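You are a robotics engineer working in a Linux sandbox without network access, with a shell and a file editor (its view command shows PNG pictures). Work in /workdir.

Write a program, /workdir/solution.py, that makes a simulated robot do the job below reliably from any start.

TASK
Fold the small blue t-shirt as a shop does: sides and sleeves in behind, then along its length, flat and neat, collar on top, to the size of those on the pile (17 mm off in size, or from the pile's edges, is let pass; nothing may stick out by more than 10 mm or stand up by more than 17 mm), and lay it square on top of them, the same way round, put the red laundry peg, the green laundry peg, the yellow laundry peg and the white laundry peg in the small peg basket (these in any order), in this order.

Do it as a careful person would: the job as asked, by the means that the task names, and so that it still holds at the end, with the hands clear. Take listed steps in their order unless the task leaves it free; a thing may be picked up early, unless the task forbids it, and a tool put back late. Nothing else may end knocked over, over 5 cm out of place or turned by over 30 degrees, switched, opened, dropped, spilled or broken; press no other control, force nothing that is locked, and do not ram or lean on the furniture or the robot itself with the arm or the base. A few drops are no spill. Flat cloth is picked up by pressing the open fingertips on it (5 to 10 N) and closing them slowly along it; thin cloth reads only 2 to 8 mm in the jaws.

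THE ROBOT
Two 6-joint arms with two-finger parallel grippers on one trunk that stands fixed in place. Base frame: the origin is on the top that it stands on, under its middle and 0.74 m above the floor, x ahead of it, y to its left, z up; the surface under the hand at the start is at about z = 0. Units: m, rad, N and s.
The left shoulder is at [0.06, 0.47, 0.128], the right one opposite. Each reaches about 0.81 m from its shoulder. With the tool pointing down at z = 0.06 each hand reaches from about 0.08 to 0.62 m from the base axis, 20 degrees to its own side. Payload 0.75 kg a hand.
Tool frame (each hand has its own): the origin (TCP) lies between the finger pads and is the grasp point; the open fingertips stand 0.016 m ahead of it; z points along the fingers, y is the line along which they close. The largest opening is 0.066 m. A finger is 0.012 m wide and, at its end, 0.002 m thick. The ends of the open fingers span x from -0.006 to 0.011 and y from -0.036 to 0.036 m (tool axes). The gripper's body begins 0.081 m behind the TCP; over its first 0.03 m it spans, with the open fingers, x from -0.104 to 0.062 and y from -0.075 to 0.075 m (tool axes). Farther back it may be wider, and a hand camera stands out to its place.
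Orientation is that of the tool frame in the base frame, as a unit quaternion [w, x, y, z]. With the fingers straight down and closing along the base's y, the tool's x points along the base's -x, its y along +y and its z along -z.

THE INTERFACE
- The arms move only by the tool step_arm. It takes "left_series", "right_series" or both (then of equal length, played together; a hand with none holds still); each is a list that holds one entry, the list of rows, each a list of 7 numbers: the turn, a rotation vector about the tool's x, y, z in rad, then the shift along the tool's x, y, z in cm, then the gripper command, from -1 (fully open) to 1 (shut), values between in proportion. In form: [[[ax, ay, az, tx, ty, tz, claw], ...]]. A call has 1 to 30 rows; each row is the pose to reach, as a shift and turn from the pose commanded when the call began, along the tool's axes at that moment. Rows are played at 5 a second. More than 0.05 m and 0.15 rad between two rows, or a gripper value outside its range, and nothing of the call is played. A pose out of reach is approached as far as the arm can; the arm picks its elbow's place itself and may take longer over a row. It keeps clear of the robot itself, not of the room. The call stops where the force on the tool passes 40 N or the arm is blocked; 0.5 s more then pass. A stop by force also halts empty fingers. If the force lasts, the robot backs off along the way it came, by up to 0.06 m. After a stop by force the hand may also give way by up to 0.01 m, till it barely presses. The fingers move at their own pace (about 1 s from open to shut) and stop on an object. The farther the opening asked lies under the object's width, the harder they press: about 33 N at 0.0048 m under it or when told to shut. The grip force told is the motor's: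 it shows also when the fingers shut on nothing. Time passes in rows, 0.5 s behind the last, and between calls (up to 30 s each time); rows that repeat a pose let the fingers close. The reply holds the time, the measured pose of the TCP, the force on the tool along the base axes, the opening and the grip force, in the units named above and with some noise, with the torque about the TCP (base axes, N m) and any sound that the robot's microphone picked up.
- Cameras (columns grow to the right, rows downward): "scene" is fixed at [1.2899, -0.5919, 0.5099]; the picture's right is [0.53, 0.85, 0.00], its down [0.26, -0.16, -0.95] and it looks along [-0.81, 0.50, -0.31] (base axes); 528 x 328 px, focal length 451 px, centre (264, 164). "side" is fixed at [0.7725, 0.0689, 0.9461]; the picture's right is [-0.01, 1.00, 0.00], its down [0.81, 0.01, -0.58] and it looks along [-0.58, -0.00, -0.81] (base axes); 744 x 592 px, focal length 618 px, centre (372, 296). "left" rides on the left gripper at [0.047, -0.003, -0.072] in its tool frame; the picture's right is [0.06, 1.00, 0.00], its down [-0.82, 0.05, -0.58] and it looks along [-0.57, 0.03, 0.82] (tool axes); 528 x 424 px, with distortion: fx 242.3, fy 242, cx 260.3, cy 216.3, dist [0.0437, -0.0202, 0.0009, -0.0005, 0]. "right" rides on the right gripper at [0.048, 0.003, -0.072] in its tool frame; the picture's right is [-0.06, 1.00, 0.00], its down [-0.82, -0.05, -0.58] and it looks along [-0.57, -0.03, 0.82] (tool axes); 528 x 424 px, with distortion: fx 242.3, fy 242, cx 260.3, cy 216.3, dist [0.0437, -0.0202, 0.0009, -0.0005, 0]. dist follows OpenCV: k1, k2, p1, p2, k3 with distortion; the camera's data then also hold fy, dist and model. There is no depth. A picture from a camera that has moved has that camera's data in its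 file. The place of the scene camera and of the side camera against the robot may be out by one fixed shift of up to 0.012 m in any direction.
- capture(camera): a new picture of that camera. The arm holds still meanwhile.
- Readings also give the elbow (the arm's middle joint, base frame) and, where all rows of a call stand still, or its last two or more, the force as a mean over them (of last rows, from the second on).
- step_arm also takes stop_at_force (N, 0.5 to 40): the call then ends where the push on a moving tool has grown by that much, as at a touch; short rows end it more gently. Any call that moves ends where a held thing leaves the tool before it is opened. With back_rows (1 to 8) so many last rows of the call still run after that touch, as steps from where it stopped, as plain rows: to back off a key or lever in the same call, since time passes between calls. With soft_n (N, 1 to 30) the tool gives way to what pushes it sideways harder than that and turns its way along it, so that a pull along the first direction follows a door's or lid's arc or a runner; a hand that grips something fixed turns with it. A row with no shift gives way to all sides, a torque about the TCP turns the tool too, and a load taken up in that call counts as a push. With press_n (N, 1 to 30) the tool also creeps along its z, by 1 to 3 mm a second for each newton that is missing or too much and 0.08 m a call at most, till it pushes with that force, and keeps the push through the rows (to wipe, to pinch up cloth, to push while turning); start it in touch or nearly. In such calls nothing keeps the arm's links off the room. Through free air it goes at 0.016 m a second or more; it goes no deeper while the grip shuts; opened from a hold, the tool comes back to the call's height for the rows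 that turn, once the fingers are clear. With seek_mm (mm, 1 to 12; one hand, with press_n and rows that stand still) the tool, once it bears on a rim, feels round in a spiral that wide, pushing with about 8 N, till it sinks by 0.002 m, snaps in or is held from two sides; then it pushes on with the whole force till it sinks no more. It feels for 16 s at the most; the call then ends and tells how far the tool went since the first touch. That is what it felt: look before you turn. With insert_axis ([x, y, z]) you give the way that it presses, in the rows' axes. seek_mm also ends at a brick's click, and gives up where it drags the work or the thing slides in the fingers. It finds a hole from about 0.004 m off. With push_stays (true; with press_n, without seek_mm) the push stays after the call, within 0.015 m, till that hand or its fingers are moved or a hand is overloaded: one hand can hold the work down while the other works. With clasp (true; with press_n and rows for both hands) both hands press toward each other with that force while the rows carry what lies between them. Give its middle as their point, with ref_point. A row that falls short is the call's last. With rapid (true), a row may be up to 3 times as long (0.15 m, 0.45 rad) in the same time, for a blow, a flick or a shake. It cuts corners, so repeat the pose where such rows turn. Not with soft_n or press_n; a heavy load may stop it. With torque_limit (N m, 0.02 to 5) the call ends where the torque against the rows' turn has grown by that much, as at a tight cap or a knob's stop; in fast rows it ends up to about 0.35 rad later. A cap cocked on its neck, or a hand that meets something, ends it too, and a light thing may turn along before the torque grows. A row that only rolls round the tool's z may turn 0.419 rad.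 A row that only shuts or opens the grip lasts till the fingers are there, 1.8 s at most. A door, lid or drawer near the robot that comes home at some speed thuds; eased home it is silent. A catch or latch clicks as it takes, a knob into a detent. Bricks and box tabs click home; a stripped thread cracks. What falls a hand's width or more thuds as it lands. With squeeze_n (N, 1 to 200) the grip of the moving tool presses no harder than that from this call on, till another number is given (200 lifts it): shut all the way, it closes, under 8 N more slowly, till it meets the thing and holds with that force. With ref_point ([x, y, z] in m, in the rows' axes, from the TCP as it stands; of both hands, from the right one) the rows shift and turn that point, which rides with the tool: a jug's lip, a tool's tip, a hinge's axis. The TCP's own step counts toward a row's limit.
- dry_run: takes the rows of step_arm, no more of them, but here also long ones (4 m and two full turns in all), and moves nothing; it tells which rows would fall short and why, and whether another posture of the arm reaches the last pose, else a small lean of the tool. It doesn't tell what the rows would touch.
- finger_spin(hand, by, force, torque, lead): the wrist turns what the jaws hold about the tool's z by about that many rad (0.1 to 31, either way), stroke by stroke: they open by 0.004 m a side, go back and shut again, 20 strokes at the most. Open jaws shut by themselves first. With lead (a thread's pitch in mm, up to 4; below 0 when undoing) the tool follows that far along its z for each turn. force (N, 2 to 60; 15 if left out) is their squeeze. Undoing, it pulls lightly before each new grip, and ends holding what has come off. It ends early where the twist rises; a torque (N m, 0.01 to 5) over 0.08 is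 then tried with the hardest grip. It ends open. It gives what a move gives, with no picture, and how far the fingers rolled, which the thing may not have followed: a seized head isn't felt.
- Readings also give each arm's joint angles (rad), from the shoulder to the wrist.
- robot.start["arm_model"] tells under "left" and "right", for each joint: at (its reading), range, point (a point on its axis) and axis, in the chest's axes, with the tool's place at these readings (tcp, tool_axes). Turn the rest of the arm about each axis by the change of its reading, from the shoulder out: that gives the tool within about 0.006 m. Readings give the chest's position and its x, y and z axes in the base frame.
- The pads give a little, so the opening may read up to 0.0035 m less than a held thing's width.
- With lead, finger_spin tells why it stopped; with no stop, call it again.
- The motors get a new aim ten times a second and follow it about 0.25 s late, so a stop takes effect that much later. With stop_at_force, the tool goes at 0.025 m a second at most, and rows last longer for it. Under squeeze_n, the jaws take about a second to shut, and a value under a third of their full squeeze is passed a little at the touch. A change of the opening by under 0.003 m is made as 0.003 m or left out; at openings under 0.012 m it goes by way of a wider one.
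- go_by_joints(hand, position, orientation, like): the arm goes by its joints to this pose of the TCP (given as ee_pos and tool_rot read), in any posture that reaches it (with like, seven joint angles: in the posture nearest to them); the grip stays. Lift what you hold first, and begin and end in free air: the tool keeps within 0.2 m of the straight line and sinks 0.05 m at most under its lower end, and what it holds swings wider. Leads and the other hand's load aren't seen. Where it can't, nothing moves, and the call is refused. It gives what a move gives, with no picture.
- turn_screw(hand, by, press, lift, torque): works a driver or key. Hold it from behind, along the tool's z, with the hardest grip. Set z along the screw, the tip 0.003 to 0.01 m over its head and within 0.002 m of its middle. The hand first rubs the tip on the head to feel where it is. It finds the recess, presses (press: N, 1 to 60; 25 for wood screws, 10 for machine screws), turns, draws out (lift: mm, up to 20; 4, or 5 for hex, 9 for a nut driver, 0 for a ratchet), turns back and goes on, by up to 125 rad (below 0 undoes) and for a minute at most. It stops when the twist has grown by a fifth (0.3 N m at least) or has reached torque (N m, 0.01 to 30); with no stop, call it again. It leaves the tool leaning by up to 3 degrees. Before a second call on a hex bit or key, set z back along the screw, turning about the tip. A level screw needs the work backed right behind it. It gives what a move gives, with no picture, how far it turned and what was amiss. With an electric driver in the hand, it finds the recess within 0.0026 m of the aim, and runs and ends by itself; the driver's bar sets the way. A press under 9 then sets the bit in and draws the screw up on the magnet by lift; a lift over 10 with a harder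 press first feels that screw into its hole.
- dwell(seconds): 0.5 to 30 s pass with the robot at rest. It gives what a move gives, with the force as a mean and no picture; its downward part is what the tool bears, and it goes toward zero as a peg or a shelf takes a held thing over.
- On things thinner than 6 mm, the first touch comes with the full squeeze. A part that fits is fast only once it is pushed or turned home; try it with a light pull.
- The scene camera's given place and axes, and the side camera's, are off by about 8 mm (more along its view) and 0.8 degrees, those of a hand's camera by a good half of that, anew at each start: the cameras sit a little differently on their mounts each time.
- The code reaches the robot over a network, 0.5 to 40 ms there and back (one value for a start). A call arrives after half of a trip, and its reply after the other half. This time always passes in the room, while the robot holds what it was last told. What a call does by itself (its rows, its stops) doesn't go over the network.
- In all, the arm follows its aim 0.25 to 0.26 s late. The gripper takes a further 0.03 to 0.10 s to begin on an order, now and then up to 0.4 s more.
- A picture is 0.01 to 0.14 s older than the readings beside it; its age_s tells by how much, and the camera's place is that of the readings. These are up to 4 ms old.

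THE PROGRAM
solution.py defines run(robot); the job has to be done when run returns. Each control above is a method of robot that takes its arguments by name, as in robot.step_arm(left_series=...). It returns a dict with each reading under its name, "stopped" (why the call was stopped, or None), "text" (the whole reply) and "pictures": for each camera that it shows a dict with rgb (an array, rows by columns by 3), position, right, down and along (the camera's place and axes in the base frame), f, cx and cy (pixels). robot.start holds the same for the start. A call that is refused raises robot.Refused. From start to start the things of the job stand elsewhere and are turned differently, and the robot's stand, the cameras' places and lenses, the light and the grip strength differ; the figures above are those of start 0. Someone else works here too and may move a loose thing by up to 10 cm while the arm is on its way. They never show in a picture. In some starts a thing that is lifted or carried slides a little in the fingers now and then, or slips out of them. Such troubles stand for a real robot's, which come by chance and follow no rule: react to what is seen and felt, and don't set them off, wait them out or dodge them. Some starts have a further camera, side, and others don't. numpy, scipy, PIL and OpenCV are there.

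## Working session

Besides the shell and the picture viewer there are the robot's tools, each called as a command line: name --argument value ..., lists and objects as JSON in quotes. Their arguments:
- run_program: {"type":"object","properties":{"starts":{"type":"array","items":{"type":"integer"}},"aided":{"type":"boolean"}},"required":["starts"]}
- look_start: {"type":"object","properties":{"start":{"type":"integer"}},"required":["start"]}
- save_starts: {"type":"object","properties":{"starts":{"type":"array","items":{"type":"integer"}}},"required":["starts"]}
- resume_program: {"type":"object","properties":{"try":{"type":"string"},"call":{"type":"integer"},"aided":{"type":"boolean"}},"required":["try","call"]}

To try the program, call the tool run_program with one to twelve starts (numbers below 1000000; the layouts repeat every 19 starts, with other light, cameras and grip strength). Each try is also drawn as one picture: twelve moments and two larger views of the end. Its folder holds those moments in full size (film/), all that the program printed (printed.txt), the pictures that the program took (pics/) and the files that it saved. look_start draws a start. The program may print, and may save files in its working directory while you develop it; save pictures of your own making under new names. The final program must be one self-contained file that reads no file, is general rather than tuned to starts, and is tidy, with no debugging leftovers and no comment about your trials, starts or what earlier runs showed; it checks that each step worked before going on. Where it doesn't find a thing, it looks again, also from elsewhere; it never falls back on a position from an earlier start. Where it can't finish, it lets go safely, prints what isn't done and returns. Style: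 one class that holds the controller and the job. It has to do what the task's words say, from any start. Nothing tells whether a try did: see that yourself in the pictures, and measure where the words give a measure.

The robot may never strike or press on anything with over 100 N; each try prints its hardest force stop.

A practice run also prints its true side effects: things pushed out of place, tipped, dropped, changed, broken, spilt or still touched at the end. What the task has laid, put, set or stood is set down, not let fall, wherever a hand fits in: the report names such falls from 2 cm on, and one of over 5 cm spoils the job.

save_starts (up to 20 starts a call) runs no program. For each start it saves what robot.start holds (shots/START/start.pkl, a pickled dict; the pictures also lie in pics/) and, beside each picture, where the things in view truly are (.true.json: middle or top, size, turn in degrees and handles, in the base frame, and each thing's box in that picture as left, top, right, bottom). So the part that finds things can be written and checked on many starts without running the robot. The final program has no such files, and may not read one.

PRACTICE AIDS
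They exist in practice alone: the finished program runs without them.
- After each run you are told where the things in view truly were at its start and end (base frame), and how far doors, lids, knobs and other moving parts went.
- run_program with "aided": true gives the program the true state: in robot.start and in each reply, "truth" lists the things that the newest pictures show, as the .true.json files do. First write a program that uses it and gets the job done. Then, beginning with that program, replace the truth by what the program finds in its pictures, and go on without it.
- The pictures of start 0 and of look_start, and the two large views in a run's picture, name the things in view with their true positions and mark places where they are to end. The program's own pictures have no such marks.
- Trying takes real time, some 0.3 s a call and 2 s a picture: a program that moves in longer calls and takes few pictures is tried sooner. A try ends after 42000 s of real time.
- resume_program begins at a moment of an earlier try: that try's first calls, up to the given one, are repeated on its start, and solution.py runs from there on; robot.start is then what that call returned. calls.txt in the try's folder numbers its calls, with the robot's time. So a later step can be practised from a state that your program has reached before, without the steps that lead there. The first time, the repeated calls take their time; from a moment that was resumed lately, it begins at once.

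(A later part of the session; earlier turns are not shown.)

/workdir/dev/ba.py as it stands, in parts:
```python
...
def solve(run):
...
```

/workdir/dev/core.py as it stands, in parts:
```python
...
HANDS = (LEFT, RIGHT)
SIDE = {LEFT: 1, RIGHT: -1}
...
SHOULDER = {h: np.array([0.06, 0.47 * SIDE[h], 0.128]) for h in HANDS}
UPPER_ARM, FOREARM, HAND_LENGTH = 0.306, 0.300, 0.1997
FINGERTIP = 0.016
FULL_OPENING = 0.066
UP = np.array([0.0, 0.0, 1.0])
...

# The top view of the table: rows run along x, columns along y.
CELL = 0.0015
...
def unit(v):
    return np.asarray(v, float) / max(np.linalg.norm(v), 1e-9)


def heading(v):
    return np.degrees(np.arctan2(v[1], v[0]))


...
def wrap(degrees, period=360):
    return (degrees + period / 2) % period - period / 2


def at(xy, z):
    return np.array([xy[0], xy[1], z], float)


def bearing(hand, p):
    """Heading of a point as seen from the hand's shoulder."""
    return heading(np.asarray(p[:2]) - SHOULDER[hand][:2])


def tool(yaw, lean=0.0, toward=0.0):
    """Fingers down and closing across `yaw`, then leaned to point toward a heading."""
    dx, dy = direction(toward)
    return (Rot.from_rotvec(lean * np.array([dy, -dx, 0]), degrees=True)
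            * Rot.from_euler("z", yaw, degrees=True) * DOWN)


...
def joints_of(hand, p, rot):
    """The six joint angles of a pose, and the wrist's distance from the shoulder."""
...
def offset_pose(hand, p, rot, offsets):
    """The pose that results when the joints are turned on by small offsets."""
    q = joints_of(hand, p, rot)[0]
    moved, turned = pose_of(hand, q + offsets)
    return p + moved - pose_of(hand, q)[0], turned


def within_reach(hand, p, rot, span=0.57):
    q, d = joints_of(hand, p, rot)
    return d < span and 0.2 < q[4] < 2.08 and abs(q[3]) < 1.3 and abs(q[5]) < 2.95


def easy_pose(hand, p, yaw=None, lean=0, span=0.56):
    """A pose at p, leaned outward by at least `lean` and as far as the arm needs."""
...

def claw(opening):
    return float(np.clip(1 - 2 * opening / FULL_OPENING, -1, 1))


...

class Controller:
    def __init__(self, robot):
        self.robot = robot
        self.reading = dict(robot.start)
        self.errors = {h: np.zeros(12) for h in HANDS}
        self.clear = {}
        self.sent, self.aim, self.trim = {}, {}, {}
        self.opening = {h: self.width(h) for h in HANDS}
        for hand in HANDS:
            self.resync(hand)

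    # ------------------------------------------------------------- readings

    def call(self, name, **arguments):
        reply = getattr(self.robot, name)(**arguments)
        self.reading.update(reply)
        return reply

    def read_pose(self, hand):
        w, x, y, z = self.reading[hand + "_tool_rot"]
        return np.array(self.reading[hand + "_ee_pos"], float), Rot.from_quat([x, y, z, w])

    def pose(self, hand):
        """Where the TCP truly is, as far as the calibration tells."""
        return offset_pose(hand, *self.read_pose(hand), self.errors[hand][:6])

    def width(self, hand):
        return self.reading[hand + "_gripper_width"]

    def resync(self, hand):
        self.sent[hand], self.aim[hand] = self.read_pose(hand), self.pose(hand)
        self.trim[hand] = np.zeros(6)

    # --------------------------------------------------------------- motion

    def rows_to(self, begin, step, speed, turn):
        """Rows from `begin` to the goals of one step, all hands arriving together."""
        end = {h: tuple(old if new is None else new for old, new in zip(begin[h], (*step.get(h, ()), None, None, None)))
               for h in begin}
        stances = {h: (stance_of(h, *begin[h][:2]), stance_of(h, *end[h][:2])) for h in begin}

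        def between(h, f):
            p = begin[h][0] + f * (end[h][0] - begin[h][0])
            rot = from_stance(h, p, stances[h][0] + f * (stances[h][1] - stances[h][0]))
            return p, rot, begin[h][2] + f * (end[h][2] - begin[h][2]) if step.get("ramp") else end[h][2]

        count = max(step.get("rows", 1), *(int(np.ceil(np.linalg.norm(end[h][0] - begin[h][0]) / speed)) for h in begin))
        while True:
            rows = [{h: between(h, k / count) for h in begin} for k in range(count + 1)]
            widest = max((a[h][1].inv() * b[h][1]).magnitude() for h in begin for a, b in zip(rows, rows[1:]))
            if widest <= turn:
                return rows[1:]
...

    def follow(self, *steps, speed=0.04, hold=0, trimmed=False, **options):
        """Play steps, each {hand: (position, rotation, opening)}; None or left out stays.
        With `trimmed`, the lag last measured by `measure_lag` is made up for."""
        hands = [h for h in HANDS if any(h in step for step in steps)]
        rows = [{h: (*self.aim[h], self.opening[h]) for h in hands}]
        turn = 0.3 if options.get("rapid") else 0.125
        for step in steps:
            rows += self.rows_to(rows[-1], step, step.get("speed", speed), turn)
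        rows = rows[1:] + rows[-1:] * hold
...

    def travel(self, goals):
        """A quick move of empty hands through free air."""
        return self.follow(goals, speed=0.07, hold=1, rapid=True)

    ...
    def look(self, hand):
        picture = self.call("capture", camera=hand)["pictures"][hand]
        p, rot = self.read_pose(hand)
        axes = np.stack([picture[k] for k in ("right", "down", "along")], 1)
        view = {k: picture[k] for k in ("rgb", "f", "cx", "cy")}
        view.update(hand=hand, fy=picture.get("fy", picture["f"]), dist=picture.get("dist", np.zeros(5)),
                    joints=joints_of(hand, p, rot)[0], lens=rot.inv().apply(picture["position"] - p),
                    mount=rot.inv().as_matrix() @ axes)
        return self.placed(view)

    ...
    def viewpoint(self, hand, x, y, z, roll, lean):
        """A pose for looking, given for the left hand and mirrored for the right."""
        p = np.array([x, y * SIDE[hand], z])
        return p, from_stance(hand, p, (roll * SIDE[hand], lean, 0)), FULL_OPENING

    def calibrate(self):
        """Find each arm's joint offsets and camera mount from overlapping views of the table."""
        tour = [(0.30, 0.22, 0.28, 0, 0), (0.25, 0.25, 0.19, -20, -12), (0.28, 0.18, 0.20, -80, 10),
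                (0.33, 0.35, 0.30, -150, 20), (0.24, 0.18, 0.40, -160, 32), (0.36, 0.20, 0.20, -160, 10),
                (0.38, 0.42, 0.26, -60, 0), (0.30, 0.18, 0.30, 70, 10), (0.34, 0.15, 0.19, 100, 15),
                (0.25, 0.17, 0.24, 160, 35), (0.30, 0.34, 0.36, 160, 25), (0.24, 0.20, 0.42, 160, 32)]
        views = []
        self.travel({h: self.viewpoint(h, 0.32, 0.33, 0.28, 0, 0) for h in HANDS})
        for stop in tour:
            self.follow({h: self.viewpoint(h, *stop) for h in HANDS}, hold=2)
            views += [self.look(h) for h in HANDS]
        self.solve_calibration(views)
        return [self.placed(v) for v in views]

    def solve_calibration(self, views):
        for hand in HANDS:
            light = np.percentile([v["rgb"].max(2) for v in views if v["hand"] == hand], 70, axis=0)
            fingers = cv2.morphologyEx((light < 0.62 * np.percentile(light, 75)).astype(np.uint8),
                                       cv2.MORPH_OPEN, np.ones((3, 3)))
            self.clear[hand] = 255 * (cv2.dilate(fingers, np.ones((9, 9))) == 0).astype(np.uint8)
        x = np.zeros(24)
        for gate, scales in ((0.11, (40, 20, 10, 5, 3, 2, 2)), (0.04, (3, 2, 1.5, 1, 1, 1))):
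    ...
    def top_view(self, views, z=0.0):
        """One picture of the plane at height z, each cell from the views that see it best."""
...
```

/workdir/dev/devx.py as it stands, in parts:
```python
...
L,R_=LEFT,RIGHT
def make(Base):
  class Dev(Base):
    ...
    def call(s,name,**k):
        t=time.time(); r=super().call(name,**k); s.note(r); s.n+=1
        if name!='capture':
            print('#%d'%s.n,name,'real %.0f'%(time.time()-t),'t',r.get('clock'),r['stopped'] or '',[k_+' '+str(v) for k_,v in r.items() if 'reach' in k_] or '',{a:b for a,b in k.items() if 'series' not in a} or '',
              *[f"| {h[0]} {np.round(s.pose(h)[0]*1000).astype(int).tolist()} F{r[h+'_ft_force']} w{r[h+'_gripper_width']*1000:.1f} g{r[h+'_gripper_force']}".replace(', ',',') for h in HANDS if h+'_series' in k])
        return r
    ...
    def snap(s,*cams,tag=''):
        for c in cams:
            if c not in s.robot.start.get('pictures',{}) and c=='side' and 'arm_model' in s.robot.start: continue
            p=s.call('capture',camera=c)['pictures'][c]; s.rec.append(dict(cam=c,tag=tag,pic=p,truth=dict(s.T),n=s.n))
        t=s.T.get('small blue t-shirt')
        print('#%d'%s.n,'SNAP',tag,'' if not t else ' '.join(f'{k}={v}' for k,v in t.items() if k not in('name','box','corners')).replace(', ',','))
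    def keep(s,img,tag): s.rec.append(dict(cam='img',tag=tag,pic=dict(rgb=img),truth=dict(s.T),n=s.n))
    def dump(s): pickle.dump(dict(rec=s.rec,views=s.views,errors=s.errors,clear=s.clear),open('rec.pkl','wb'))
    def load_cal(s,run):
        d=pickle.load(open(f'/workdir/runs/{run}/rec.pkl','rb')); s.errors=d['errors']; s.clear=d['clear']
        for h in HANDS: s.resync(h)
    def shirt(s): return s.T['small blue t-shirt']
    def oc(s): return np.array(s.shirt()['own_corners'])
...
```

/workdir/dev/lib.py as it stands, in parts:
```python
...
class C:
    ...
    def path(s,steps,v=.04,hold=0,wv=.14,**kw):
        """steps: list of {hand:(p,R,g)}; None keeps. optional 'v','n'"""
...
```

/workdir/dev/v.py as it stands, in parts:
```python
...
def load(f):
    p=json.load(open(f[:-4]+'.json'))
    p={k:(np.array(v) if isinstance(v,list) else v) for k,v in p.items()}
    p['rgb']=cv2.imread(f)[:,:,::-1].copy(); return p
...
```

```bash
cd /workdir; python - <<'E'
s=open('dev/core.py').read()
s=s.replace("UPPER_ARM, FOREARM, HAND_LENGTH = 0.306, 0.300, 0.1997\nFINGERTIP = 0.016\n","FINGERTIP = 0.016  # Hand positions below are those of the fingertips, this far ahead of the TCP.\nUPPER_ARM, FOREARM, HAND_LENGTH = 0.306, 0.300, 0.1997 + FINGERTIP\nFRICTION = np.array([0.004, 0.015, 0.008, 0.003, 0.004, 0.006])  # how far each joint trails, rad\n")
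a=s.index("class Controller:"); b=s.index("    # --------------------------------------------------------------- motion")
s=s[:a]+'''class Controller:
    def __init__(self, robot):
        self.robot = robot
        self.reading = dict(robot.start)
        self.errors = {h: np.zeros(12) for h in HANDS}
        self.friction = {h: FRICTION.copy() for h in HANDS}
        self.sag = {h: np.zeros(6) for h in HANDS}
        self.opening = {h: self.width(h) for h in HANDS}
        self.clear = {}
        self.sent, self.aim, self.trim, self.joints, self.slack = {}, {}, {}, {}, {}
        for hand in HANDS:
            self.resync(hand)

    # ------------------------------------------------------------- readings

    def call(self, name, **arguments):
        reply = getattr(self.robot, name)(**arguments)
        self.reading.update(reply)
        return reply

    def read_pose(self, hand):
        w, x, y, z = self.reading[hand + "_tool_rot"]
        rot = Rot.from_quat([x, y, z, w])
        return self.reading[hand + "_ee_pos"] + FINGERTIP * rot.apply(UP), rot

    def pose(self, hand):
        """Where the fingertips truly are, as far as the calibration tells."""
        return offset_pose(hand, *self.read_pose(hand), self.errors[hand][:6])

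    def width(self, hand):
        return self.reading[hand + "_gripper_width"]

    def resync(self, hand):
        """Command the pose that the hand has, so that later rows start from a known one."""
        self.sent[hand], self.aim[hand] = self.read_pose(hand), self.pose(hand)
        self.joints[hand] = joints_of(hand, *self.aim[hand])[0]
        self.trim[hand], self.slack[hand] = np.zeros(6), np.zeros(6)
        try:
            self.call("go_by_joints", hand=hand, position=list(self.reading[hand + "_ee_pos"]),
                      orientation=list(self.reading[hand + "_tool_rot"]), like=list(self.reading[hand + "_joint angles"]))
        except self.robot.Refused as refusal:
            print("could not settle the", hand, "arm:", refusal)

'''+s[b:]
a=s.index("    def follow("); b=s.index("    def travel(")
s=s[:a]+'''    def follow(self, *steps, speed=0.036, hold=0, trimmed=False, **options):
        """Play steps, each {hand: (position, rotation, opening)}; None or left out stays.
        With `trimmed`, the misses noted by `note_miss` are made up for."""
        hands = [h for h in HANDS if any(h in step for step in steps)]
        scale = 3 if options.get("rapid") else 1
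        rows = [{h: (*self.aim[h], self.opening[h]) for h in hands}]
        for step in steps:
            rows += self.rows_to(rows[-1], step, step.get("speed", speed), 0.11 * scale)
        for h in hands:
            self.trim[h] *= trimmed
            self.aim[h], self.opening[h] = rows[-1][h][:2], rows[-1][h][2]
        commands = [{h: (*self.sent[h], None) for h in hands}]
        for row in rows[1:] + rows[-1:] * hold:
            commands += self.split(commands[-1], {h: (*self.command_for(h, *row[h][:2]), row[h][2]) for h in hands}, scale)
        del commands[0]
        while commands:
            series = {h: [] for h in hands}
            for count, row in enumerate(commands[:30]):
                if count and any((self.sent[h][1].inv() * row[h][1]).magnitude() > 2.6 for h in hands):
                    break
                for h in hands:
                    (p, rot), (to, turned, opening) = self.sent[h], row[h]
                    shift = rot.inv().apply(to - FINGERTIP * turned.apply(UP) - p) + FINGERTIP * UP
                    series[h].append([*(rot.inv() * turned).as_rotvec().tolist(), *(100 * shift).tolist(), claw(opening)])
            count = len(series[hands[0]])
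            reply = self.call("step_arm", **{h + "_series": [series[h]] for h in hands}, **options)
            if reply["stopped"] or "out of reach" in reply["text"]:
                for h in hands:
                    self.opening[h] = commands[count - 1][h][2]
                    self.resync(h)
                return False
            self.sent.update({h: commands[count - 1][h][:2] for h in hands})
            del commands[:count]
        return True

    def command_for(self, hand, p, rot):
        """The command that brings the hand to a pose despite joint offsets, sag and friction."""
        p, rot = p + self.trim[hand][:3], Rot.from_rotvec(self.trim[hand][3:]) * rot
        q, limit = joints_of(hand, p, rot)[0], self.friction[hand]
        self.slack[hand] = np.clip(self.slack[hand] + 3 * (q - self.joints[hand]), -limit, limit)
        self.joints[hand] = q
        return offset_pose(hand, p, rot, self.slack[hand] + self.sag[hand] - self.errors[hand][:6])

    def split(self, last, row, scale):
        """The row, in as many parts as the limit on a row's length asks for."""
        turns = {h: (last[h][1].inv() * row[h][1]).as_rotvec() for h in row}
        size = max(max(np.linalg.norm(row[h][0] - last[h][0]) / 0.047, np.linalg.norm(turns[h]) / 0.145) for h in row)
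        count = max(1, int(np.ceil(size / scale)))
        return [{h: (last[h][0] + f * (row[h][0] - last[h][0]), last[h][1] * Rot.from_rotvec(f * turns[h]), row[h][2])
                 for h in row} for f in np.arange(1, count + 1) / count]

    def note_miss(self, hands):
        """Note by how much each hand has missed its aim, for the trimmed moves that follow."""
        for h in hands:
            (p, rot), (now, turned) = self.aim[h], self.pose(h)
            miss = np.r_[p - now, (rot * turned.inv()).as_rotvec()]
            self.trim[h] = np.clip(self.trim[h] + miss, *np.outer([-1, 1], [0.02] * 3 + [0.05] * 3))

'''+s[b:]
s=s.replace("lens=rot.inv().apply(picture[\"position\"] - p),","lens=rot.inv().apply(picture[\"position\"] - p),")
s=s.replace('''            views += [self.look(h) for h in HANDS]
        self.solve_calibration(views)
''','''            views += [self.look(h) for h in HANDS]
            for h, view in zip(HANDS, views[-2:]):
                lags[h].append((self.slack[h] / FRICTION, self.joints[h] - view["joints"]))
        for h in HANDS:
            sense, lag = np.array(lags[h]).transpose(1, 2, 0)
            more, self.sag[h] = np.array([np.linalg.solve([[s @ s + 1, s.sum()], [s.sum(), len(s) + 1]], [s @ d, d.sum()])
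                                          for s, d in zip(sense, lag)]).T
            self.friction[h] = np.maximum(FRICTION + more, 0.3 * FRICTION)
        self.lags = lags
        self.solve_calibration(views)
''')
s=s.replace("        views = []\n        self.travel","        views, lags = [], {h: [] for h in HANDS}\n        self.travel")
s=s.replace('''        for hand in HANDS:
            self.aim[hand] = offset_pose(hand, *self.sent[hand], self.errors[hand][:6])
''','''        for hand in HANDS:
            self.aim[hand] = self.pose(hand)
''')
s=s.replace('''        tour = [(0.30, 0.22, 0.28, 0, 0), (0.25, 0.25, 0.19, -20, -12), (0.28, 0.18, 0.20, -80, 10),
                (0.33, 0.35, 0.30, -150, 20), (0.24, 0.18, 0.40, -160, 32), (0.36, 0.20, 0.20, -160, 10),
                (0.38, 0.42, 0.26, -60, 0), (0.30, 0.18, 0.30, 70, 10), (0.34, 0.15, 0.19, 100, 15),
                (0.25, 0.17, 0.24, 160, 35), (0.30, 0.34, 0.36, 160, 25), (0.24, 0.20, 0.42, 160, 32)]''',
'''        tour = [(0.30, 0.22, 0.265, 0, 0), (0.25, 0.25, 0.175, -20, -12), (0.28, 0.18, 0.185, -80, 10),
                (0.33, 0.35, 0.285, -150, 20), (0.245, 0.175, 0.385, -158, 32), (0.36, 0.20, 0.185, -158, 10),
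                (0.38, 0.42, 0.245, -60, 0), (0.30, 0.18, 0.285, 70, 10), (0.34, 0.15, 0.175, 100, 15),
                (0.255, 0.165, 0.225, 158, 35), (0.30, 0.34, 0.345, 158, 25), OVERLOOK]''')
s=s.replace("self.viewpoint(h, 0.32, 0.33, 0.28, 0, 0)","self.viewpoint(h, 0.32, 0.33, 0.265, 0, 0)")
s=s.replace("# The top view of the table","OVERLOOK = (0.245, 0.195, 0.405, 158, 32)\n\n# The top view of the table")
s=s.replace('''def claw(opening):''','''def level_pose(hand, p, closing, lean=0, span=0.57):
    """A pose at p that closes along a heading with both fingertips level, or None.
    It leans about the closing line by `lean`, and more where the arm needs it."""
    own = bearing(hand, p)
    yaw = own + wrap(closing + 90 - own, 180)
    for angle in range(int(lean), 56, 3):
        rot = tool(yaw, angle, yaw)
        if within_reach(hand, p, rot, span):
            return p, rot
    return None


def claw(opening):''')
open('dev/core.py','w').write(s)
d=open('dev/devx.py').read()
d=d.replace("errors=s.errors,clear=s.clear)","errors=s.errors,clear=s.clear,friction=s.friction,sag=s.sag,lags=getattr(s,'lags',None))")
d=d.replace("        for h in HANDS: s.resync(h)\n","        if 'sag' in d: s.sag=d['sag']; s.friction=d['friction']\n        for h in HANDS: s.aim[h]=s.pose(h)\n")
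d=d.replace("""f"| {h[0]} {np.round(s.pose(h)[0]*1000).astype(int).tolist()} F""","""f"| {h[0]} {np.round(s.pose(h)[0]*1000).astype(int).tolist()} e{np.round((s.pose(h)[0]-s.aim[h][0])*1000).astype(int).tolist()} r{np.round((s.pose(h)[1]*s.aim[h][1].inv()).as_rotvec(degrees=True),1).tolist()} F""")
d=d.replace("{a:b for a,b in k.items() if 'series' not in a} or ''","{a:b for a,b in k.items() if 'series' not in a and name=='step_arm'} or ''")
open('dev/devx.py','w').write(d)
E
cat > solution.py <<'E'
import sys; sys.path.insert(0,'/workdir/dev')
from devx import *
def over(c,tag):
    c.travel({h:(c.aim[h][0]+[0,0,max(0,.12-c.aim[h][0][2])],) for h in HANDS})
    c.travel({h:c.viewpoint(h,*OVERLOOK) for h in HANDS})
    V=[c.look(h) for h in HANDS]; c.keep(c.top_view(V,.003)[0],tag); c.snap('side',tag=tag); c.dump()
def pinch(c,G,w,depth,lean=0,z=0.):
    P={h:level_pose(h,at(xy,z),cl,lean) for h,(xy,cl) in G.items()}
    c.follow({h:(p+.07*UP,r,w) for h,(p,r) in P.items()},{**{h:(p+.015*UP,) for h,(p,r) in P.items()},'speed':.025},hold=1)
    c.note_miss(P)
    c.follow({**{h:(p-depth*UP,) for h,(p,r) in P.items()},'speed':.01},trimmed=True)
    c.follow({**{h:(None,None,0.) for h in P},'rows':5,'ramp':True},trimmed=True,hold=1)
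    return P
def run(robot):
    c=make(Controller)(robot); c.load_cal('008_start30'); print(c.reading['text'])
    w,depth=[(.03,.008),(.04,.008)][c.runno%2]
    over(c,'a')
    A,B,C,D=c.oc()[:,:2]
    if A[1]<B[1]: A,B=B,A
    u=unit(A-B); n=np.array([u[1],-u[0]])
    P=pinch(c,{L:(A-.015*u+w/2*n,heading(n)),R_:(B+.015*u+w/2*n,heading(n))},w,depth)
    c.snap('side',L,R_,tag='p')
    half=np.linalg.norm(A-B)/2-.015
    def both(x,z,lean=0): return {h:easy_pose(h,[x,half*SIDE[h],z],-90*SIDE[h],lean) for h in HANDS}
    c.follow(both(.22,.1)); c.snap('side',L,R_,tag='l')
    if min(c.width(h) for h in HANDS)<.001: c.dump(); return
    c.follow(both(.42,.36,25),both(.58,.36,30),both(.60,.08,20)); c.snap('side','scene',tag='h')
    c.follow(both(.5,.04),both(.13,.025),both(.095,.008)); c.snap('side',tag='d')
    c.follow({h:(None,None,.03) for h in HANDS},hold=1)
    over(c,'b')
E
```

```text
(no output)
```

resume_program --try "runs/006_start30" --call 36 --aided true

```text
start 30: the program ran to its end; ended at 118 s after 30 calls; force stops 0; side effects: none; picture: runs/009_start30/film.png
truly, at the start (base frame, m): small blue t-shirt middle [0.278, 0.207, 0.033], its own corners (two of the hem, then the upper outer ends) [[0.253, 0.145, 0.002], [0.279, 0.166, 0.001], [0.284, 0.281, 0.001], [0.278, 0.123, 0.001]], the middle of its top edge [0.231, 0.176, 0.03], 21% lying open; red laundry peg middle [0.431, -0.376, 0.008], turned -166.0 degrees; small peg basket top [0.16, -0.257, 0.006], turned -103.0 degrees; green laundry peg middle [0.375, -0.272, 0.008], turned -67.0 degrees; yellow laundry peg middle [0.439, -0.156, 0.008], turned -151.0 degrees; white laundry peg middle [0.319, -0.145, 0.008], turned -82.0 degrees; small peg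 basket middle [0.16, -0.257, 0.027], turned 77.0 degrees
truly, at the end (base frame, m): small blue t-shirt middle [0.297, 0.0, 0.004], its own corners (two of the hem, then the upper outer ends) [[0.074, 0.159, 0.002], [0.075, -0.157, 0.002], [0.433, -0.19, 0.003], [0.387, 0.22, 0.004]], the middle of its top edge [0.502, -0.002, 0.002], 95% lying open; red laundry peg middle [0.431, -0.376, 0.008], turned -166.0 degrees; small peg basket top [0.161, -0.273, 0.006], turned -98.0 degrees; green laundry peg middle [0.239, -0.456, 0.008], turned 178.0 degrees; yellow laundry peg middle [0.341, -0.458, 0.008], turned 179.0 degrees; white laundry peg middle [0.432, -0.457, 0.008], turned 180.0 degrees; small peg basket middle [0.161, -0.273, 0.027], turned 82.0 degrees
```

resume_program --try "runs/006_start30" --call 36 --aided true

```text
start 30: the program ran to its end; ended at 117 s after 30 calls; force stops 0; side effects: none; picture: runs/010_start30/film.png
truly, at the start (base frame, m): small blue t-shirt middle [0.278, 0.207, 0.033], its own corners (two of the hem, then the upper outer ends) [[0.253, 0.145, 0.002], [0.279, 0.166, 0.001], [0.284, 0.281, 0.001], [0.278, 0.123, 0.001]], the middle of its top edge [0.231, 0.176, 0.03], 21% lying open; red laundry peg middle [0.431, -0.376, 0.008], turned -166.0 degrees; small peg basket top [0.16, -0.257, 0.006], turned -103.0 degrees; green laundry peg middle [0.375, -0.272, 0.008], turned -67.0 degrees; yellow laundry peg middle [0.439, -0.156, 0.008], turned -151.0 degrees; white laundry peg middle [0.319, -0.145, 0.008], turned -82.0 degrees; small peg basket middle [0.16, -0.257, 0.027], turned 77.0 degrees
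truly, at the end (base frame, m): small blue t-shirt middle [0.303, -0.006, 0.003], its own corners (two of the hem, then the upper outer ends) [[0.087, 0.157, 0.002], [0.078, -0.155, 0.002], [0.437, -0.188, 0.001], [0.4, 0.21, 0.003]], the middle of its top edge [0.508, -0.015, 0.003], 94% lying open; red laundry peg middle [0.431, -0.376, 0.008], turned -166.0 degrees; small peg basket top [0.16, -0.273, 0.006], turned -98.0 degrees; green laundry peg middle [0.239, -0.456, 0.008], turned 178.0 degrees; yellow laundry peg middle [0.341, -0.458, 0.008], turned 179.0 degrees; white laundry peg middle [0.432, -0.457, 0.008], turned 180.0 degrees; small peg basket middle [0.16, -0.273, 0.027], turned 82.0 degrees
```

```bash
cd /workdir; ls -la --time-style=full-iso runs/009*/ runs/010*/ | grep -E "runs|log.txt|solution"; cat runs/009*/log.txt | cut -c1-300
```

```text
runs/009_start30/:
-rw-r--r--  1 agent agent     4298 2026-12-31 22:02:16.321007991 +0000 log.txt
-rw-r--r--  1 agent agent     1635 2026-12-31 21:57:29.070149714 +0000 solution.py
runs/010_start30/:
-rw-r--r--  1 agent agent     4309 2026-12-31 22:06:39.449017608 +0000 log.txt
-rw-r--r--  1 agent agent     1635 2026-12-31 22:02:53.173364746 +0000 solution.py
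#1 go_by_joints real 1 t 79.1   
#2 go_by_joints real 1 t 79.9   
clock: 79.9
left_ee_pos: [0.3059, 0.1416, 0.4006]
left_tool_rot: [0.088, 0.795, -0.538, 0.264]
left_ft_force: [-0.6, 1.0, 2.7]
left_wrist_torque: [-0.11, -0.12, -0.01]
left_gripper_width: 0.066
left_gripper_force: 0.1
left_joint angles: [0.932, -0.077, 0.0, 1.169, -0.009, 1.482, 2.88]
left_elbow: [0.0821, 0.4409, 0.432]
right_ee_pos: [0.2539, -0.3482, 0.2434]
right_tool_rot: [-0.007, -0.277, 0.961, -0.004]
right_ft_force: [1.3, 1.9, 4.3]
right_wrist_torque: [-0.03, -0.03, -0.02]
right_gripper_width: 0.04
right_gripper_force: 0.1
right_joint angles: [0.564, -0.419, 0.0, 1.934, -0.003, 1.642, 0.0]
right_elbow: [0.0029, -0.5061, 0.4259]
chest position: [0.0001, -0.0002, 0.128]
chest axes: [[1.0, 0.0, 0.0], [0.0, 1.0, 0.0], [0.0, 0.0, 1.0]]
#3 step_arm real 1 t 80.8   {'rapid': True} | l [323,139,379] e[2,-2,-7] r[0.9,0.6,-0.0] F[-2.2,4.7,-3.8] w66.0 g0.2 | r [262,-329,229] e[0,0,-1] r[-0.0,0.1,0.1] F[-1.6,-2.5,-0.1] w40.0 g0.0
#4 step_arm real 2 t 83.2   {'rapid': True} | l [247,193,400] e[2,-2,-5] r[1.0,0.5,-0.1] F[5.5,-7.1,7.5] w66.0 g0.0 | r [248,-193,398] e[3,2,-7] r[-1.0,0.7,-0.1] F[-3.5,-6.6,-8.6] w66.0 g0.0
#7 SNAP a centre=[0.385,0.001,0.008] top_z=0.03 own_corners=[[0.17,0.147,0.002],[0.206,-0.166,0.004],[0.477,-0.23,0.014],[0.464,0.228,0.022]] lies_open=0.73 neck=[0.416,0.003,0.002]
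#8 step_arm real 5 t 88.6    | l [204,152,157] e[13,18,142] r[-7.8,0.4,51.9] F[-0.5,0.8,3.7] w40.0 g0.0 | r [229,-163,157] e[5,-15,142] r[8.1,-0.3,-55.5] F[0.5,0.8,4.6] w40.0 g0.1
#9 step_arm real 7 t 91.8    | l [189,137,8] e[-3,3,-7] r[1.2,0.6,-0.4] F[0.2,-0.7,4.5] w40.0 g0.2 | r [222,-153,7] e[-3,-4,-8] r[-1.3,0.4,0.4] F[0.7,1.3,4.5] w40.0 g0.1
#10 step_arm real 8 t 92.9    | l [196,133,1] e[4,-1,9] r[-1.0,-0.7,1.2] F[-0.5,-1.8,25.3] w39.6 g0.0 | r [227,-146,2] e[3,3,10] r[1.0,-0.2,-0.2] F[-1.0,1.0,22.0] w39.6 g0.1
#11 step_arm real 44 t 100.7    | l [202,134,2] e[11,-1,10] r[-1.5,-1.6,1.0] F[5.1,-0.8,21.9] w7.6 g6.3 | r [233,-145,2] e[9,4,10] r[1.7,-1.0,-0.2] F[2.2,-3.2,15.3] w8.4 g5.3
#14 SNAP p centre=[0.384,0.0,0.008] top_z=0.031 own_corners=[[0.19,0.145,0.003],[0.22,-0.163,0.008],[0.478,-0.229,0.014],[0.463,0.227,0.023]] lies_open=0.71 neck=[0.415,0.003,0.002]
#15 step_arm real 25 t 102.1    | l [219,144,90] e[-1,1,-10] r[1.4,0.8,0.3] F[0.0,-2.0,-7.8] w3.2 g32.8 | r [219,-144,90] e[-1,-2,-10] r[-1.0,0.4,0.2] F[-0.2,-0.4,-6.5] w2.8 g22.4
#18 SNAP l centre=[0.375,0.001,0.021] top_z=0.106 own_corners=[[0.214,0.157,0.092],[0.208,-0.16,0.096],[0.474,-0.232,0.006],[0.462,0.226,0.021]] lies_open=0.67 neck=[0.41,0.002,0.002]
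#19 step_arm real 80 t 107.5    | l [599,145,65] e[-1,3,-15] r[0.7,1.5,-0.2] F[-16.6,8.9,-1.6] w3.2 g33.3 | r [600,-145,63] e[0,-2,-17] r[-1.2,1.3,0.3] F[-16.8,-9.4,-3.0] w2.8 g23.0
#21 SNAP h centre=[0.597,-0.004,-0.143] top_z=0.08 own_corners=[[0.594,0.152,0.062],[0.587,-0.169,0.065],[0.589,-0.183,-0.285],[0.63,0.185,-0.241]] lies_open=0.13 neck=[0.588,0.003,-0.347]
#22 step_arm real 63 t 111.6    | l [95,148,3] e[0,5,-5] r[1.3,0.1,0.1] F[0.5,-0.8,4.9] w3.2 g33.0 | r [97,-145,3] e[2,-3,-5] r[-0.8,-0.1,0.2] F[3.4,2.4,9.7] w2.8 g22.6
#23 SNAP d centre=[0.297,0.0,0.004] top_z=0.03 own_corners=[[0.089,0.163,0.004],[0.086,-0.159,0.008],[0.433,-0.19,0.003],[0.388,0.22,0.004]] lies_open=0.93 neck=[0.502,-0.002,0.002]
#24 step_arm real 20 t 112.9    | l [93,148,2] e[-2,6,-6] r[1.3,0.1,-0.0] F[-0.4,-0.9,6.7] w30.0 g0.0 | r [94,-146,2] e[-1,-3,-6] r[-1.1,-0.1,0.3] F[-1.2,-2.0,7.8] w29.6 g0.2
#25 step_arm real 12 t 114.1   {'rapid': True} | l [93,146,113] e[-2,3,-7] r[1.2,0.1,0.2] F[0.9,-1.9,-7.1] w30.0 g0.0 | r [94,-144,115] e[-1,-2,-5] r[-1.2,-0.0,0.1] F[0.7,-0.3,-5.5] w29.6 g0.0
#26 step_arm real 2 t 116.2   {'rapid': True} | l [203,179,322] e[-42,-16,-83] r[18.4,-13.0,-47.4] F[0.9,-2.6,-4.6] w66.0 g0.1 | r [204,-181,323] e[-41,14,-82] r[-18.5,-13.5,47.3] F[-1.5,0.3,-6.0] w65.6 g0.0
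#27 step_arm real 1 t 117.5   {'rapid': True} | l [248,193,400] e[3,-2,-5] r[1.0,0.9,-0.1] F[-4.6,4.8,-10.6] w66.0 g0.1 | r [249,-193,399] e[4,2,-6] r[-1.0,0.5,-0.0] F[-4.1,-4.3,-11.8] w65.6 g0.1
#30 SNAP b centre=[0.297,0.0,0.004] top_z=0.03 own_corners=[[0.074,0.159,0.002],[0.075,-0.157,0.002],[0.433,-0.19,0.003],[0.387,0.22,0.004]] lies_open=0.95 neck=[0.502,-0.002,0.002]
```

```bash
cd /workdir; grep -E "^#(9|10|11|15) " runs/010*/log.txt | cut -c1-250; python - <<'E'
import pickle,cv2,numpy as np
ims=[]
for r in('009','010'):
    rec=pickle.load(open(f'runs/{r}_start30/rec.pkl','rb'))['rec']
    g=lambda t,c:[x for x in rec if x['tag']==t and x['cam']==c][-1]['pic']['rgb']
    ims.append(g('b','img')[110:530,230:650])
    if r=='009': ims.append(cv2.resize(g('b','side')[170:590,120:540],(420,420)))
    low=[cv2.resize(g(t,'left')[130:340,160:370],(315,315)) for t in 'pl'] if r=='009' else low+[cv2.resize(g(t,'left')[130:340,160:370],(315,315)) for t in 'pl']
cv2.imwrite('dev/a.png',np.vstack([np.hstack(ims),np.hstack(low)])[:,:,::-1])
E
```

```text
#9 step_arm real 11 t 91.8    | l [184,138,8] e[-3,4,-7] r[1.1,0.5,-0.4] F[0.3,-0.6,4.5] w30.0 g0.2 | r [217,-153,8] e[-3,-4,-7] r[-1.2,0.3,0.4] F[0.8,1.2,4.6] w30.0 g0.1
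#10 step_arm real 11 t 92.9    | l [191,132,2] e[4,-2,10] r[-0.8,-0.6,0.8] F[-0.7,-1.7,26.8] w29.6 g0.0 | r [222,-146,2] e[3,3,10] r[1.1,-0.3,-0.2] F[-1.8,-1.0,20.7] w29.6 g0.1
#11 step_arm real 62 t 100.3    | l [197,132,2] e[10,-2,10] r[-1.4,-1.4,1.1] F[5.6,-3.3,22.4] w7.2 g5.8 | r [228,-146,2] e[9,4,10] r[1.6,-1.1,-0.4] F[3.0,-2.7,18.2] w6.8 g7.5
#15 step_arm real 11 t 101.7    | l [219,143,90] e[-1,1,-10] r[1.4,0.8,0.2] F[0.0,-2.0,-7.8] w2.4 g32.8 | r [219,-144,90] e[-1,-2,-10] r[-1.0,0.2,-0.0] F[-0.2,-0.4,-6.5] w2.4 g32.4
```

View /workdir/dev/a.png

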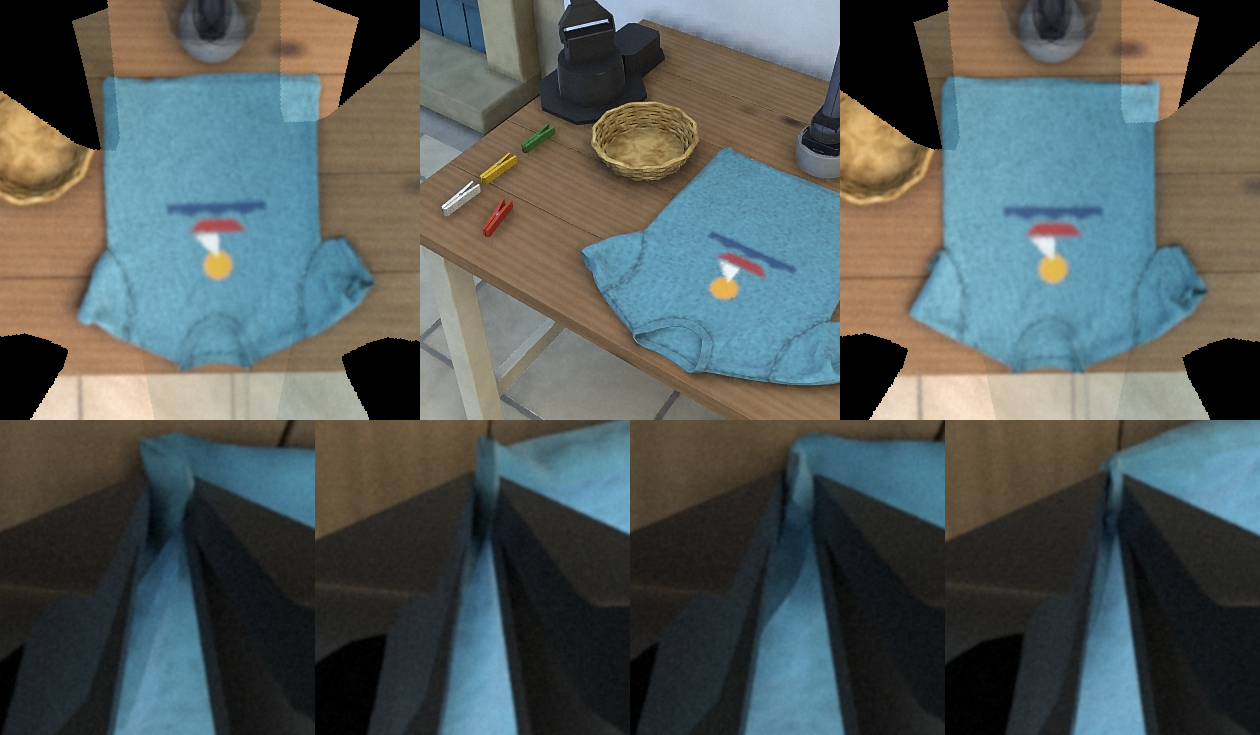

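```bash
cd /workdir
cat > solution.py <<'E'
import sys; sys.path.insert(0,'/workdir/dev')
from devx import *
def over(c,tag):
    c.travel({h:(c.aim[h][0]+[0,0,max(0,.12-c.aim[h][0][2])],) for h in HANDS})
    c.travel({h:c.viewpoint(h,*OVERLOOK) for h in HANDS})
    V=[c.look(h) for h in HANDS]; c.keep(c.top_view(V,.003)[0],tag); c.snap('side',tag=tag); c.dump()
def pinch(c,G,w=.03,depth=.003,lean=0,z=0.):
    P={h:level_pose(h,at(xy,z),cl,lean) for h,(xy,cl) in G.items()}
    c.travel({h:(p+.08*UP,r,w) for h,(p,r) in P.items()})
    c.follow({**{h:(p+.025*UP,) for h,(p,r) in P.items()},'speed':.025},hold=1)
    c.note_miss(P)
    c.follow({**{h:(p-depth*UP,) for h,(p,r) in P.items()},'speed':.015},trimmed=True)
    c.follow({**{h:(p-(depth+.001)*UP,None,0.) for h,(p,r) in P.items()},'rows':4,'ramp':True},{**{h:(p-depth*UP,) for h,(p,r) in P.items()},'rows':2},{**{h:(p+.01*UP,) for h,(p,r) in P.items()},'rows':3},trimmed=True)
    return P
def fold(c,h,xy,y0,tag,zend=.008,w=.03):
    sg=SIDE[h]
    pinch(c,{h:(xy,90)},w); c.snap(h,tag=tag+'p')
    r=abs(xy[1]-y0)-w/2+.004; yaw=bearing(h,xy)+wrap(0-bearing(h,xy),180)
    st=[]
    for a in np.radians([30,60,90,120,150]):
        st.append({h:easy_pose(h,[xy[0],y0+sg*r*np.cos(a),.008+.8*r*np.sin(a)],yaw)})
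    r=abs(xy[1]-y0)-.006
    e=np.array([xy[0],y0-sg*r,zend])
    st.append({h:easy_pose(h,e+.008*UP,yaw)})
    c.follow(*st,speed=.03,trimmed=True); c.snap('side',tag=tag+'h')
    c.note_miss([h])
    c.follow({h:(e,None,.025)},{h:(e+[0,-sg*.02,.01],)},{h:(e+[0,-sg*.02,.1],)},trimmed=True)
def park(c,h): c.travel({h:c.viewpoint(h,.3,.36,.2,0,0)})
def run(robot):
    c=make(Controller)(robot); c.load_cal('008_start30')
    for h in HANDS: park(c,h)
    fold(c,L,np.array([.385,.20]),.0945,'a'); park(c,L); c.snap('side',tag='a')
    fold(c,L,np.array([.095,.145]),.0945,'b'); park(c,L); c.snap('side',tag='b')
    fold(c,R_,np.array([.095,-.143]),-.0945,'c'); park(c,R_); c.snap('side',tag='c')
    fold(c,R_,np.array([.41,-.185]),-.0945,'d',.012); park(c,R_); c.snap('side',tag='d')
    over(c,'e')
E
```

```text
(no output)
```

resume_program --try "runs/009_start30" --call 30 --aided true

```text
start 30: the program ran to its end; ended at 132 s after 40 calls; force stops 0; side effects: none; picture: runs/011_start30/film.png
truly, at the start (base frame, m): small blue t-shirt middle [0.278, 0.207, 0.033], its own corners (two of the hem, then the upper outer ends) [[0.253, 0.145, 0.002], [0.279, 0.166, 0.001], [0.284, 0.281, 0.001], [0.278, 0.123, 0.001]], the middle of its top edge [0.231, 0.176, 0.03], 21% lying open; red laundry peg middle [0.431, -0.376, 0.008], turned -166.0 degrees; small peg basket top [0.16, -0.257, 0.006], turned -103.0 degrees; green laundry peg middle [0.375, -0.272, 0.008], turned -67.0 degrees; yellow laundry peg middle [0.439, -0.156, 0.008], turned -151.0 degrees; white laundry peg middle [0.319, -0.145, 0.008], turned -82.0 degrees; small peg basket middle [0.16, -0.257, 0.027], turned 77.0 degrees
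truly, at the end (base frame, m): small blue t-shirt middle [0.346, -0.106, 0.027], its own corners (two of the hem, then the upper outer ends) [[0.289, -0.238, 0.002], [0.387, -0.214, 0.007], [0.341, -0.071, 0.064], [0.415, -0.138, 0.007]], the middle of its top edge [0.348, -0.095, 0.045], 22% lying open; red laundry peg middle [0.431, -0.376, 0.008], turned -166.0 degrees; small peg basket top [0.162, -0.259, 0.006], turned -103.0 degrees; green laundry peg middle [0.239, -0.456, 0.008], turned 178.0 degrees; yellow laundry peg middle [0.341, -0.458, 0.008], turned 179.0 degrees; white laundry peg middle [0.432, -0.457, 0.008], turned 180.0 degrees; small peg basket middle [0.162, -0.259, 0.027], turned 77.0 degrees
```

```bash
cd /workdir; grep -v rapid runs/011*/log.txt | cut -c1-200; python dev/w.py 330 '011_*' ah:side,a:side,bh:side,b:side,ch:side,c:side,dh:side,d:side 4
```

```text
#1 go_by_joints real 13 t 68.0   
#2 go_by_joints real 11 t 68.7   
#6 step_arm real 1 t 75.3    | l [381,201,16] e[-4,1,-9] r[0.7,1.2,0.1] F[0.9,-1.6,4.5] w30.0 g0.2
#7 step_arm real 1 t 76.2    | l [385,202,0] e[0,2,3] r[0.2,0.0,0.0] F[-0.8,-1.8,10.5] w30.0 g0.1
#8 step_arm real 3 t 78.8    | l [386,202,6] e[1,2,-4] r[0.4,0.1,0.1] F[1.5,-0.3,-7.4] w0.0 g24.5
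#9 SNAP ap centre=[0.322,-0.221,0.038] top_z=0.11 own_corners=[[0.265,-0.269,0.001],[0.308,-0.311,0.002],[0.29,-0.225,0.083],[0.397,-0.204,0.008]] lies_open=0.14 neck=[0.309,-0.229,0.036]
#10 step_arm real 3 t 81.8    | l [386,-2,10] e[1,3,-6] r[0.8,-0.2,-0.2] F[1.7,-0.8,3.6] w0.0 g24.2
#10 SNAP ah centre=[0.322,-0.221,0.038] top_z=0.11 own_corners=[[0.265,-0.269,0.001],[0.308,-0.311,0.002],[0.29,-0.225,0.083],[0.397,-0.204,0.008]] lies_open=0.14 neck=[0.309,-0.229,0.036]
#11 step_arm real 2 t 83.5    | l [388,-30,109] e[3,-5,1] r[-0.2,-0.3,0.3] F[-12.4,19.5,-4.4] w24.8 g0.0
#12 SNAP a centre=[0.322,-0.221,0.038] top_z=0.11 own_corners=[[0.265,-0.269,0.001],[0.308,-0.311,0.002],[0.29,-0.225,0.083],[0.397,-0.204,0.008]] lies_open=0.14 neck=[0.309,-0.229,0.036]
#14 step_arm real 1 t 88.7    | l [92,150,19] e[-3,5,-6] r[1.1,0.4,0.2] F[0.9,0.6,4.7] w30.0 g0.0
#15 step_arm real 1 t 89.7    | l [99,145,0] e[4,0,3] r[0.1,-0.2,-0.2] F[-1.3,1.4,20.6] w28.8 g0.0
#16 step_arm real 3 t 92.8    | l [99,144,9] e[4,-1,-1] r[0.1,-0.4,-0.1] F[1.2,-0.6,-8.2] w0.0 g25.7
#17 SNAP bp centre=[0.322,-0.221,0.038] top_z=0.11 own_corners=[[0.265,-0.269,0.001],[0.308,-0.311,0.002],[0.29,-0.225,0.083],[0.397,-0.204,0.008]] lies_open=0.14 neck=[0.309,-0.229,0.036]
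#18 step_arm real 2 t 94.6    | l [99,48,14] e[4,-2,-2] r[-0.1,-0.5,-0.2] F[-0.8,10.6,1.6] w0.0 g26.4
#18 SNAP bh centre=[0.322,-0.221,0.038] top_z=0.11 own_corners=[[0.265,-0.269,0.001],[0.308,-0.311,0.002],[0.29,-0.225,0.083],[0.397,-0.204,0.008]] lies_open=0.14 neck=[0.309,-0.229,0.036]
#19 step_arm real 1 t 96.1    | l [92,29,102] e[-3,-1,-6] r[0.9,0.3,0.1] F[-0.2,-0.5,-6.0] w24.8 g0.1
#20 SNAP b centre=[0.322,-0.221,0.038] top_z=0.11 own_corners=[[0.265,-0.269,0.001],[0.308,-0.311,0.002],[0.29,-0.225,0.083],[0.397,-0.204,0.008]] lies_open=0.14 neck=[0.309,-0.229,0.036]
#22 step_arm real 1 t 101.2    | r [93,-146,19] e[-2,-3,-6] r[-1.4,-0.1,0.1] F[-0.4,2.2,4.8] w29.6 g0.0
#23 step_arm real 5 t 102.1    | r [97,-144,0] e[2,-1,3] r[0.0,0.1,-0.0] F[-1.0,1.0,19.8] w29.2 g0.0
#24 step_arm real 18 t 105.2    | r [98,-143,10] e[3,0,0] r[0.2,0.4,0.0] F[-0.1,-1.2,-7.2] w0.0 g24.6
#25 SNAP cp centre=[0.322,-0.221,0.038] top_z=0.11 own_corners=[[0.265,-0.269,0.001],[0.308,-0.311,0.002],[0.29,-0.226,0.083],[0.397,-0.204,0.008]] lies_open=0.14 neck=[0.309,-0.229,0.036]
#26 step_arm real 2 t 107.0    | r [96,-53,12] e[1,-1,-4] r[-0.1,0.1,-0.2] F[-0.6,-10.8,0.8] w0.0 g25.1
#26 SNAP ch centre=[0.322,-0.221,0.038] top_z=0.11 own_corners=[[0.265,-0.269,0.001],[0.308,-0.311,0.002],[0.29,-0.226,0.083],[0.397,-0.204,0.008]] lies_open=0.14 neck=[0.309,-0.229,0.036]
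#27 step_arm real 1 t 108.5    | r [97,-28,104] e[2,4,-4] r[-0.2,-0.1,-0.0] F[0.8,0.0,-5.9] w24.8 g0.1
#28 SNAP c centre=[0.322,-0.221,0.038] top_z=0.11 own_corners=[[0.265,-0.269,0.001],[0.308,-0.311,0.002],[0.29,-0.226,0.083],[0.397,-0.204,0.008]] lies_open=0.14 neck=[0.309,-0.229,0.036]
#30 step_arm real 22 t 113.3    | r [406,-187,16] e[-4,-2,-9] r[-1.1,1.0,-0.1] F[2.6,1.6,5.1] w30.0 g0.2
#31 step_arm real 20 t 114.3    | r [412,-185,8] e[2,0,11] r[0.8,-0.6,0.2] F[1.4,2.4,24.0] w30.4 g1.4
#32 step_arm real 182 t 121.8    | r [415,-188,12] e[5,-3,2] r[0.6,-0.3,0.1] F[-1.5,-3.0,-3.6] w7.2 g9.1
#33 SNAP dp centre=[0.333,-0.218,0.031] top_z=0.101 own_corners=[[0.265,-0.269,0.001],[0.306,-0.31,0.002],[0.342,-0.238,0.062],[0.399,-0.191,0.001]] lies_open=0.15 neck=[0.319,-0.233,0.035]
#34 step_arm real 58 t 124.7    | r [411,-13,14] e[1,-3,-6] r[-0.5,0.3,0.1] F[2.2,2.9,5.1] w6.4 g7.1
#34 SNAP dh centre=[0.348,-0.106,0.029] top_z=0.097 own_corners=[[0.289,-0.238,0.002],[0.387,-0.215,0.007],[0.342,-0.069,0.069],[0.415,-0.138,0.007]] lies_open=0.21 neck=[0.35,-0.094,0.045]
#35 step_arm real 24 t 126.5    | r [412,14,106] e[2,4,-6] r[-0.1,-0.1,-0.0] F[-10.1,-16.0,-6.1] w25.2 g0.0
#36 SNAP d centre=[0.346,-0.106,0.027] top_z=0.084 own_corners=[[0.289,-0.238,0.002],[0.387,-0.214,0.007],[0.341,-0.071,0.064],[0.415,-0.138,0.007]] lies_open=0.22 neck=[0.348,-0.095,0.045]
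#40 SNAP e centre=[0.346,-0.106,0.027] top_z=0.084 own_corners=[[0.289,-0.238,0.002],[0.387,-0.214,0.007],[0.341,-0.071,0.064],[0.415,-0.138,0.007]] lies_open=0.22 neck=[0.348,-0.095,0.045]
```

View /workdir/dev/a.png

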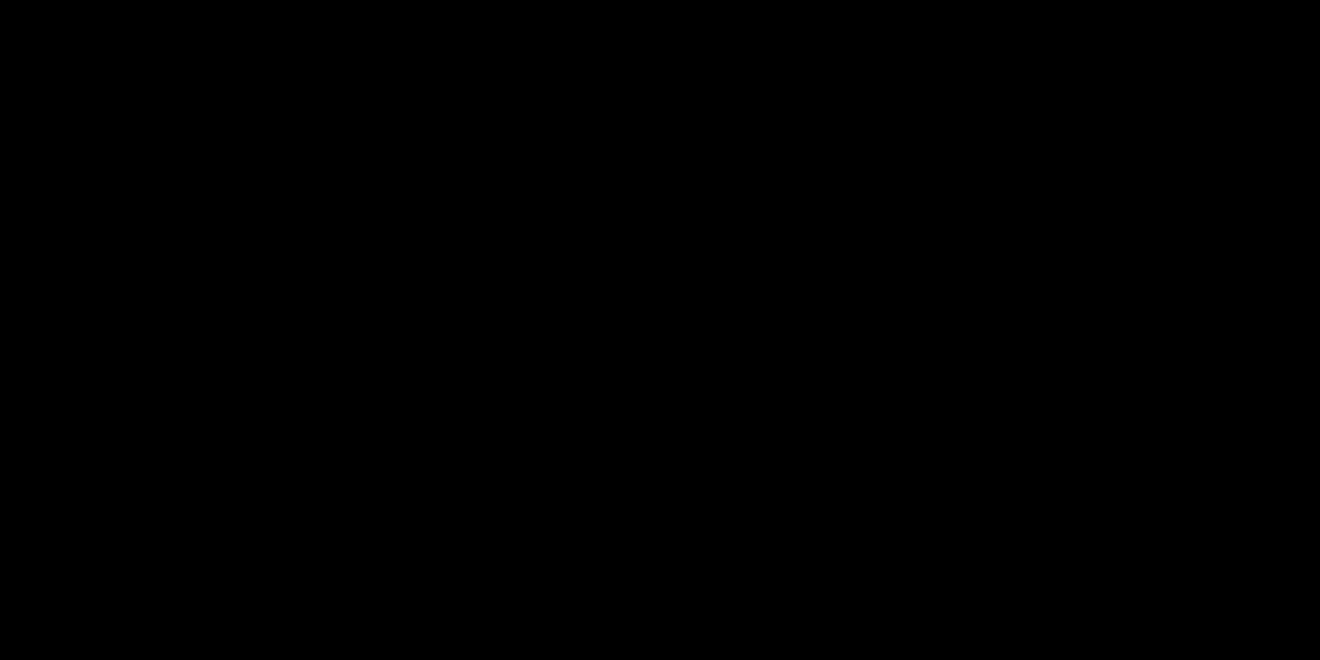

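```bash
cd /workdir; wc -l runs/009_start30/calls.txt; tail -n 5 runs/009_start30/calls.txt; python - <<'E'
d=open('dev/devx.py').read()
d=d.replace("""            if c not in s.robot.start.get('pictures',{}) and c=='side' and 'arm_model' in s.robot.start: continue
            p=s.call('capture',camera=c)['pictures'][c]; s.rec""","""            try: p=s.call('capture',camera=c)['pictures'][c]
            except s.robot.Refused: p=s.call('capture',camera='scene')['pictures']['scene']
            s.rec""")
d=d.replace("""' '.join(f'{k}={v}' for k,v in t.items() if k not in('name','box','corners')).replace(', ',','))""","""f"top{t.get('top_z')} open{t.get('lies_open')} oc{np.round(np.array(t.get('own_corners',0))*1000).astype(int).tolist()} n{t.get('neck')}".replace(', ',','))""")
open('dev/devx.py','w').write(d)
E
```

```text
66 runs/009_start30/calls.txt
62 116.2 s step_arm
63 117.5 s step_arm
64 117.6 s capture
65 117.6 s capture
66 117.8 s capture
```

```bash
cd /workdir; sed -i "s/'rows':4,'ramp':True/'rows':2,'ramp':True/" solution.py
```

```text
(no output)
```

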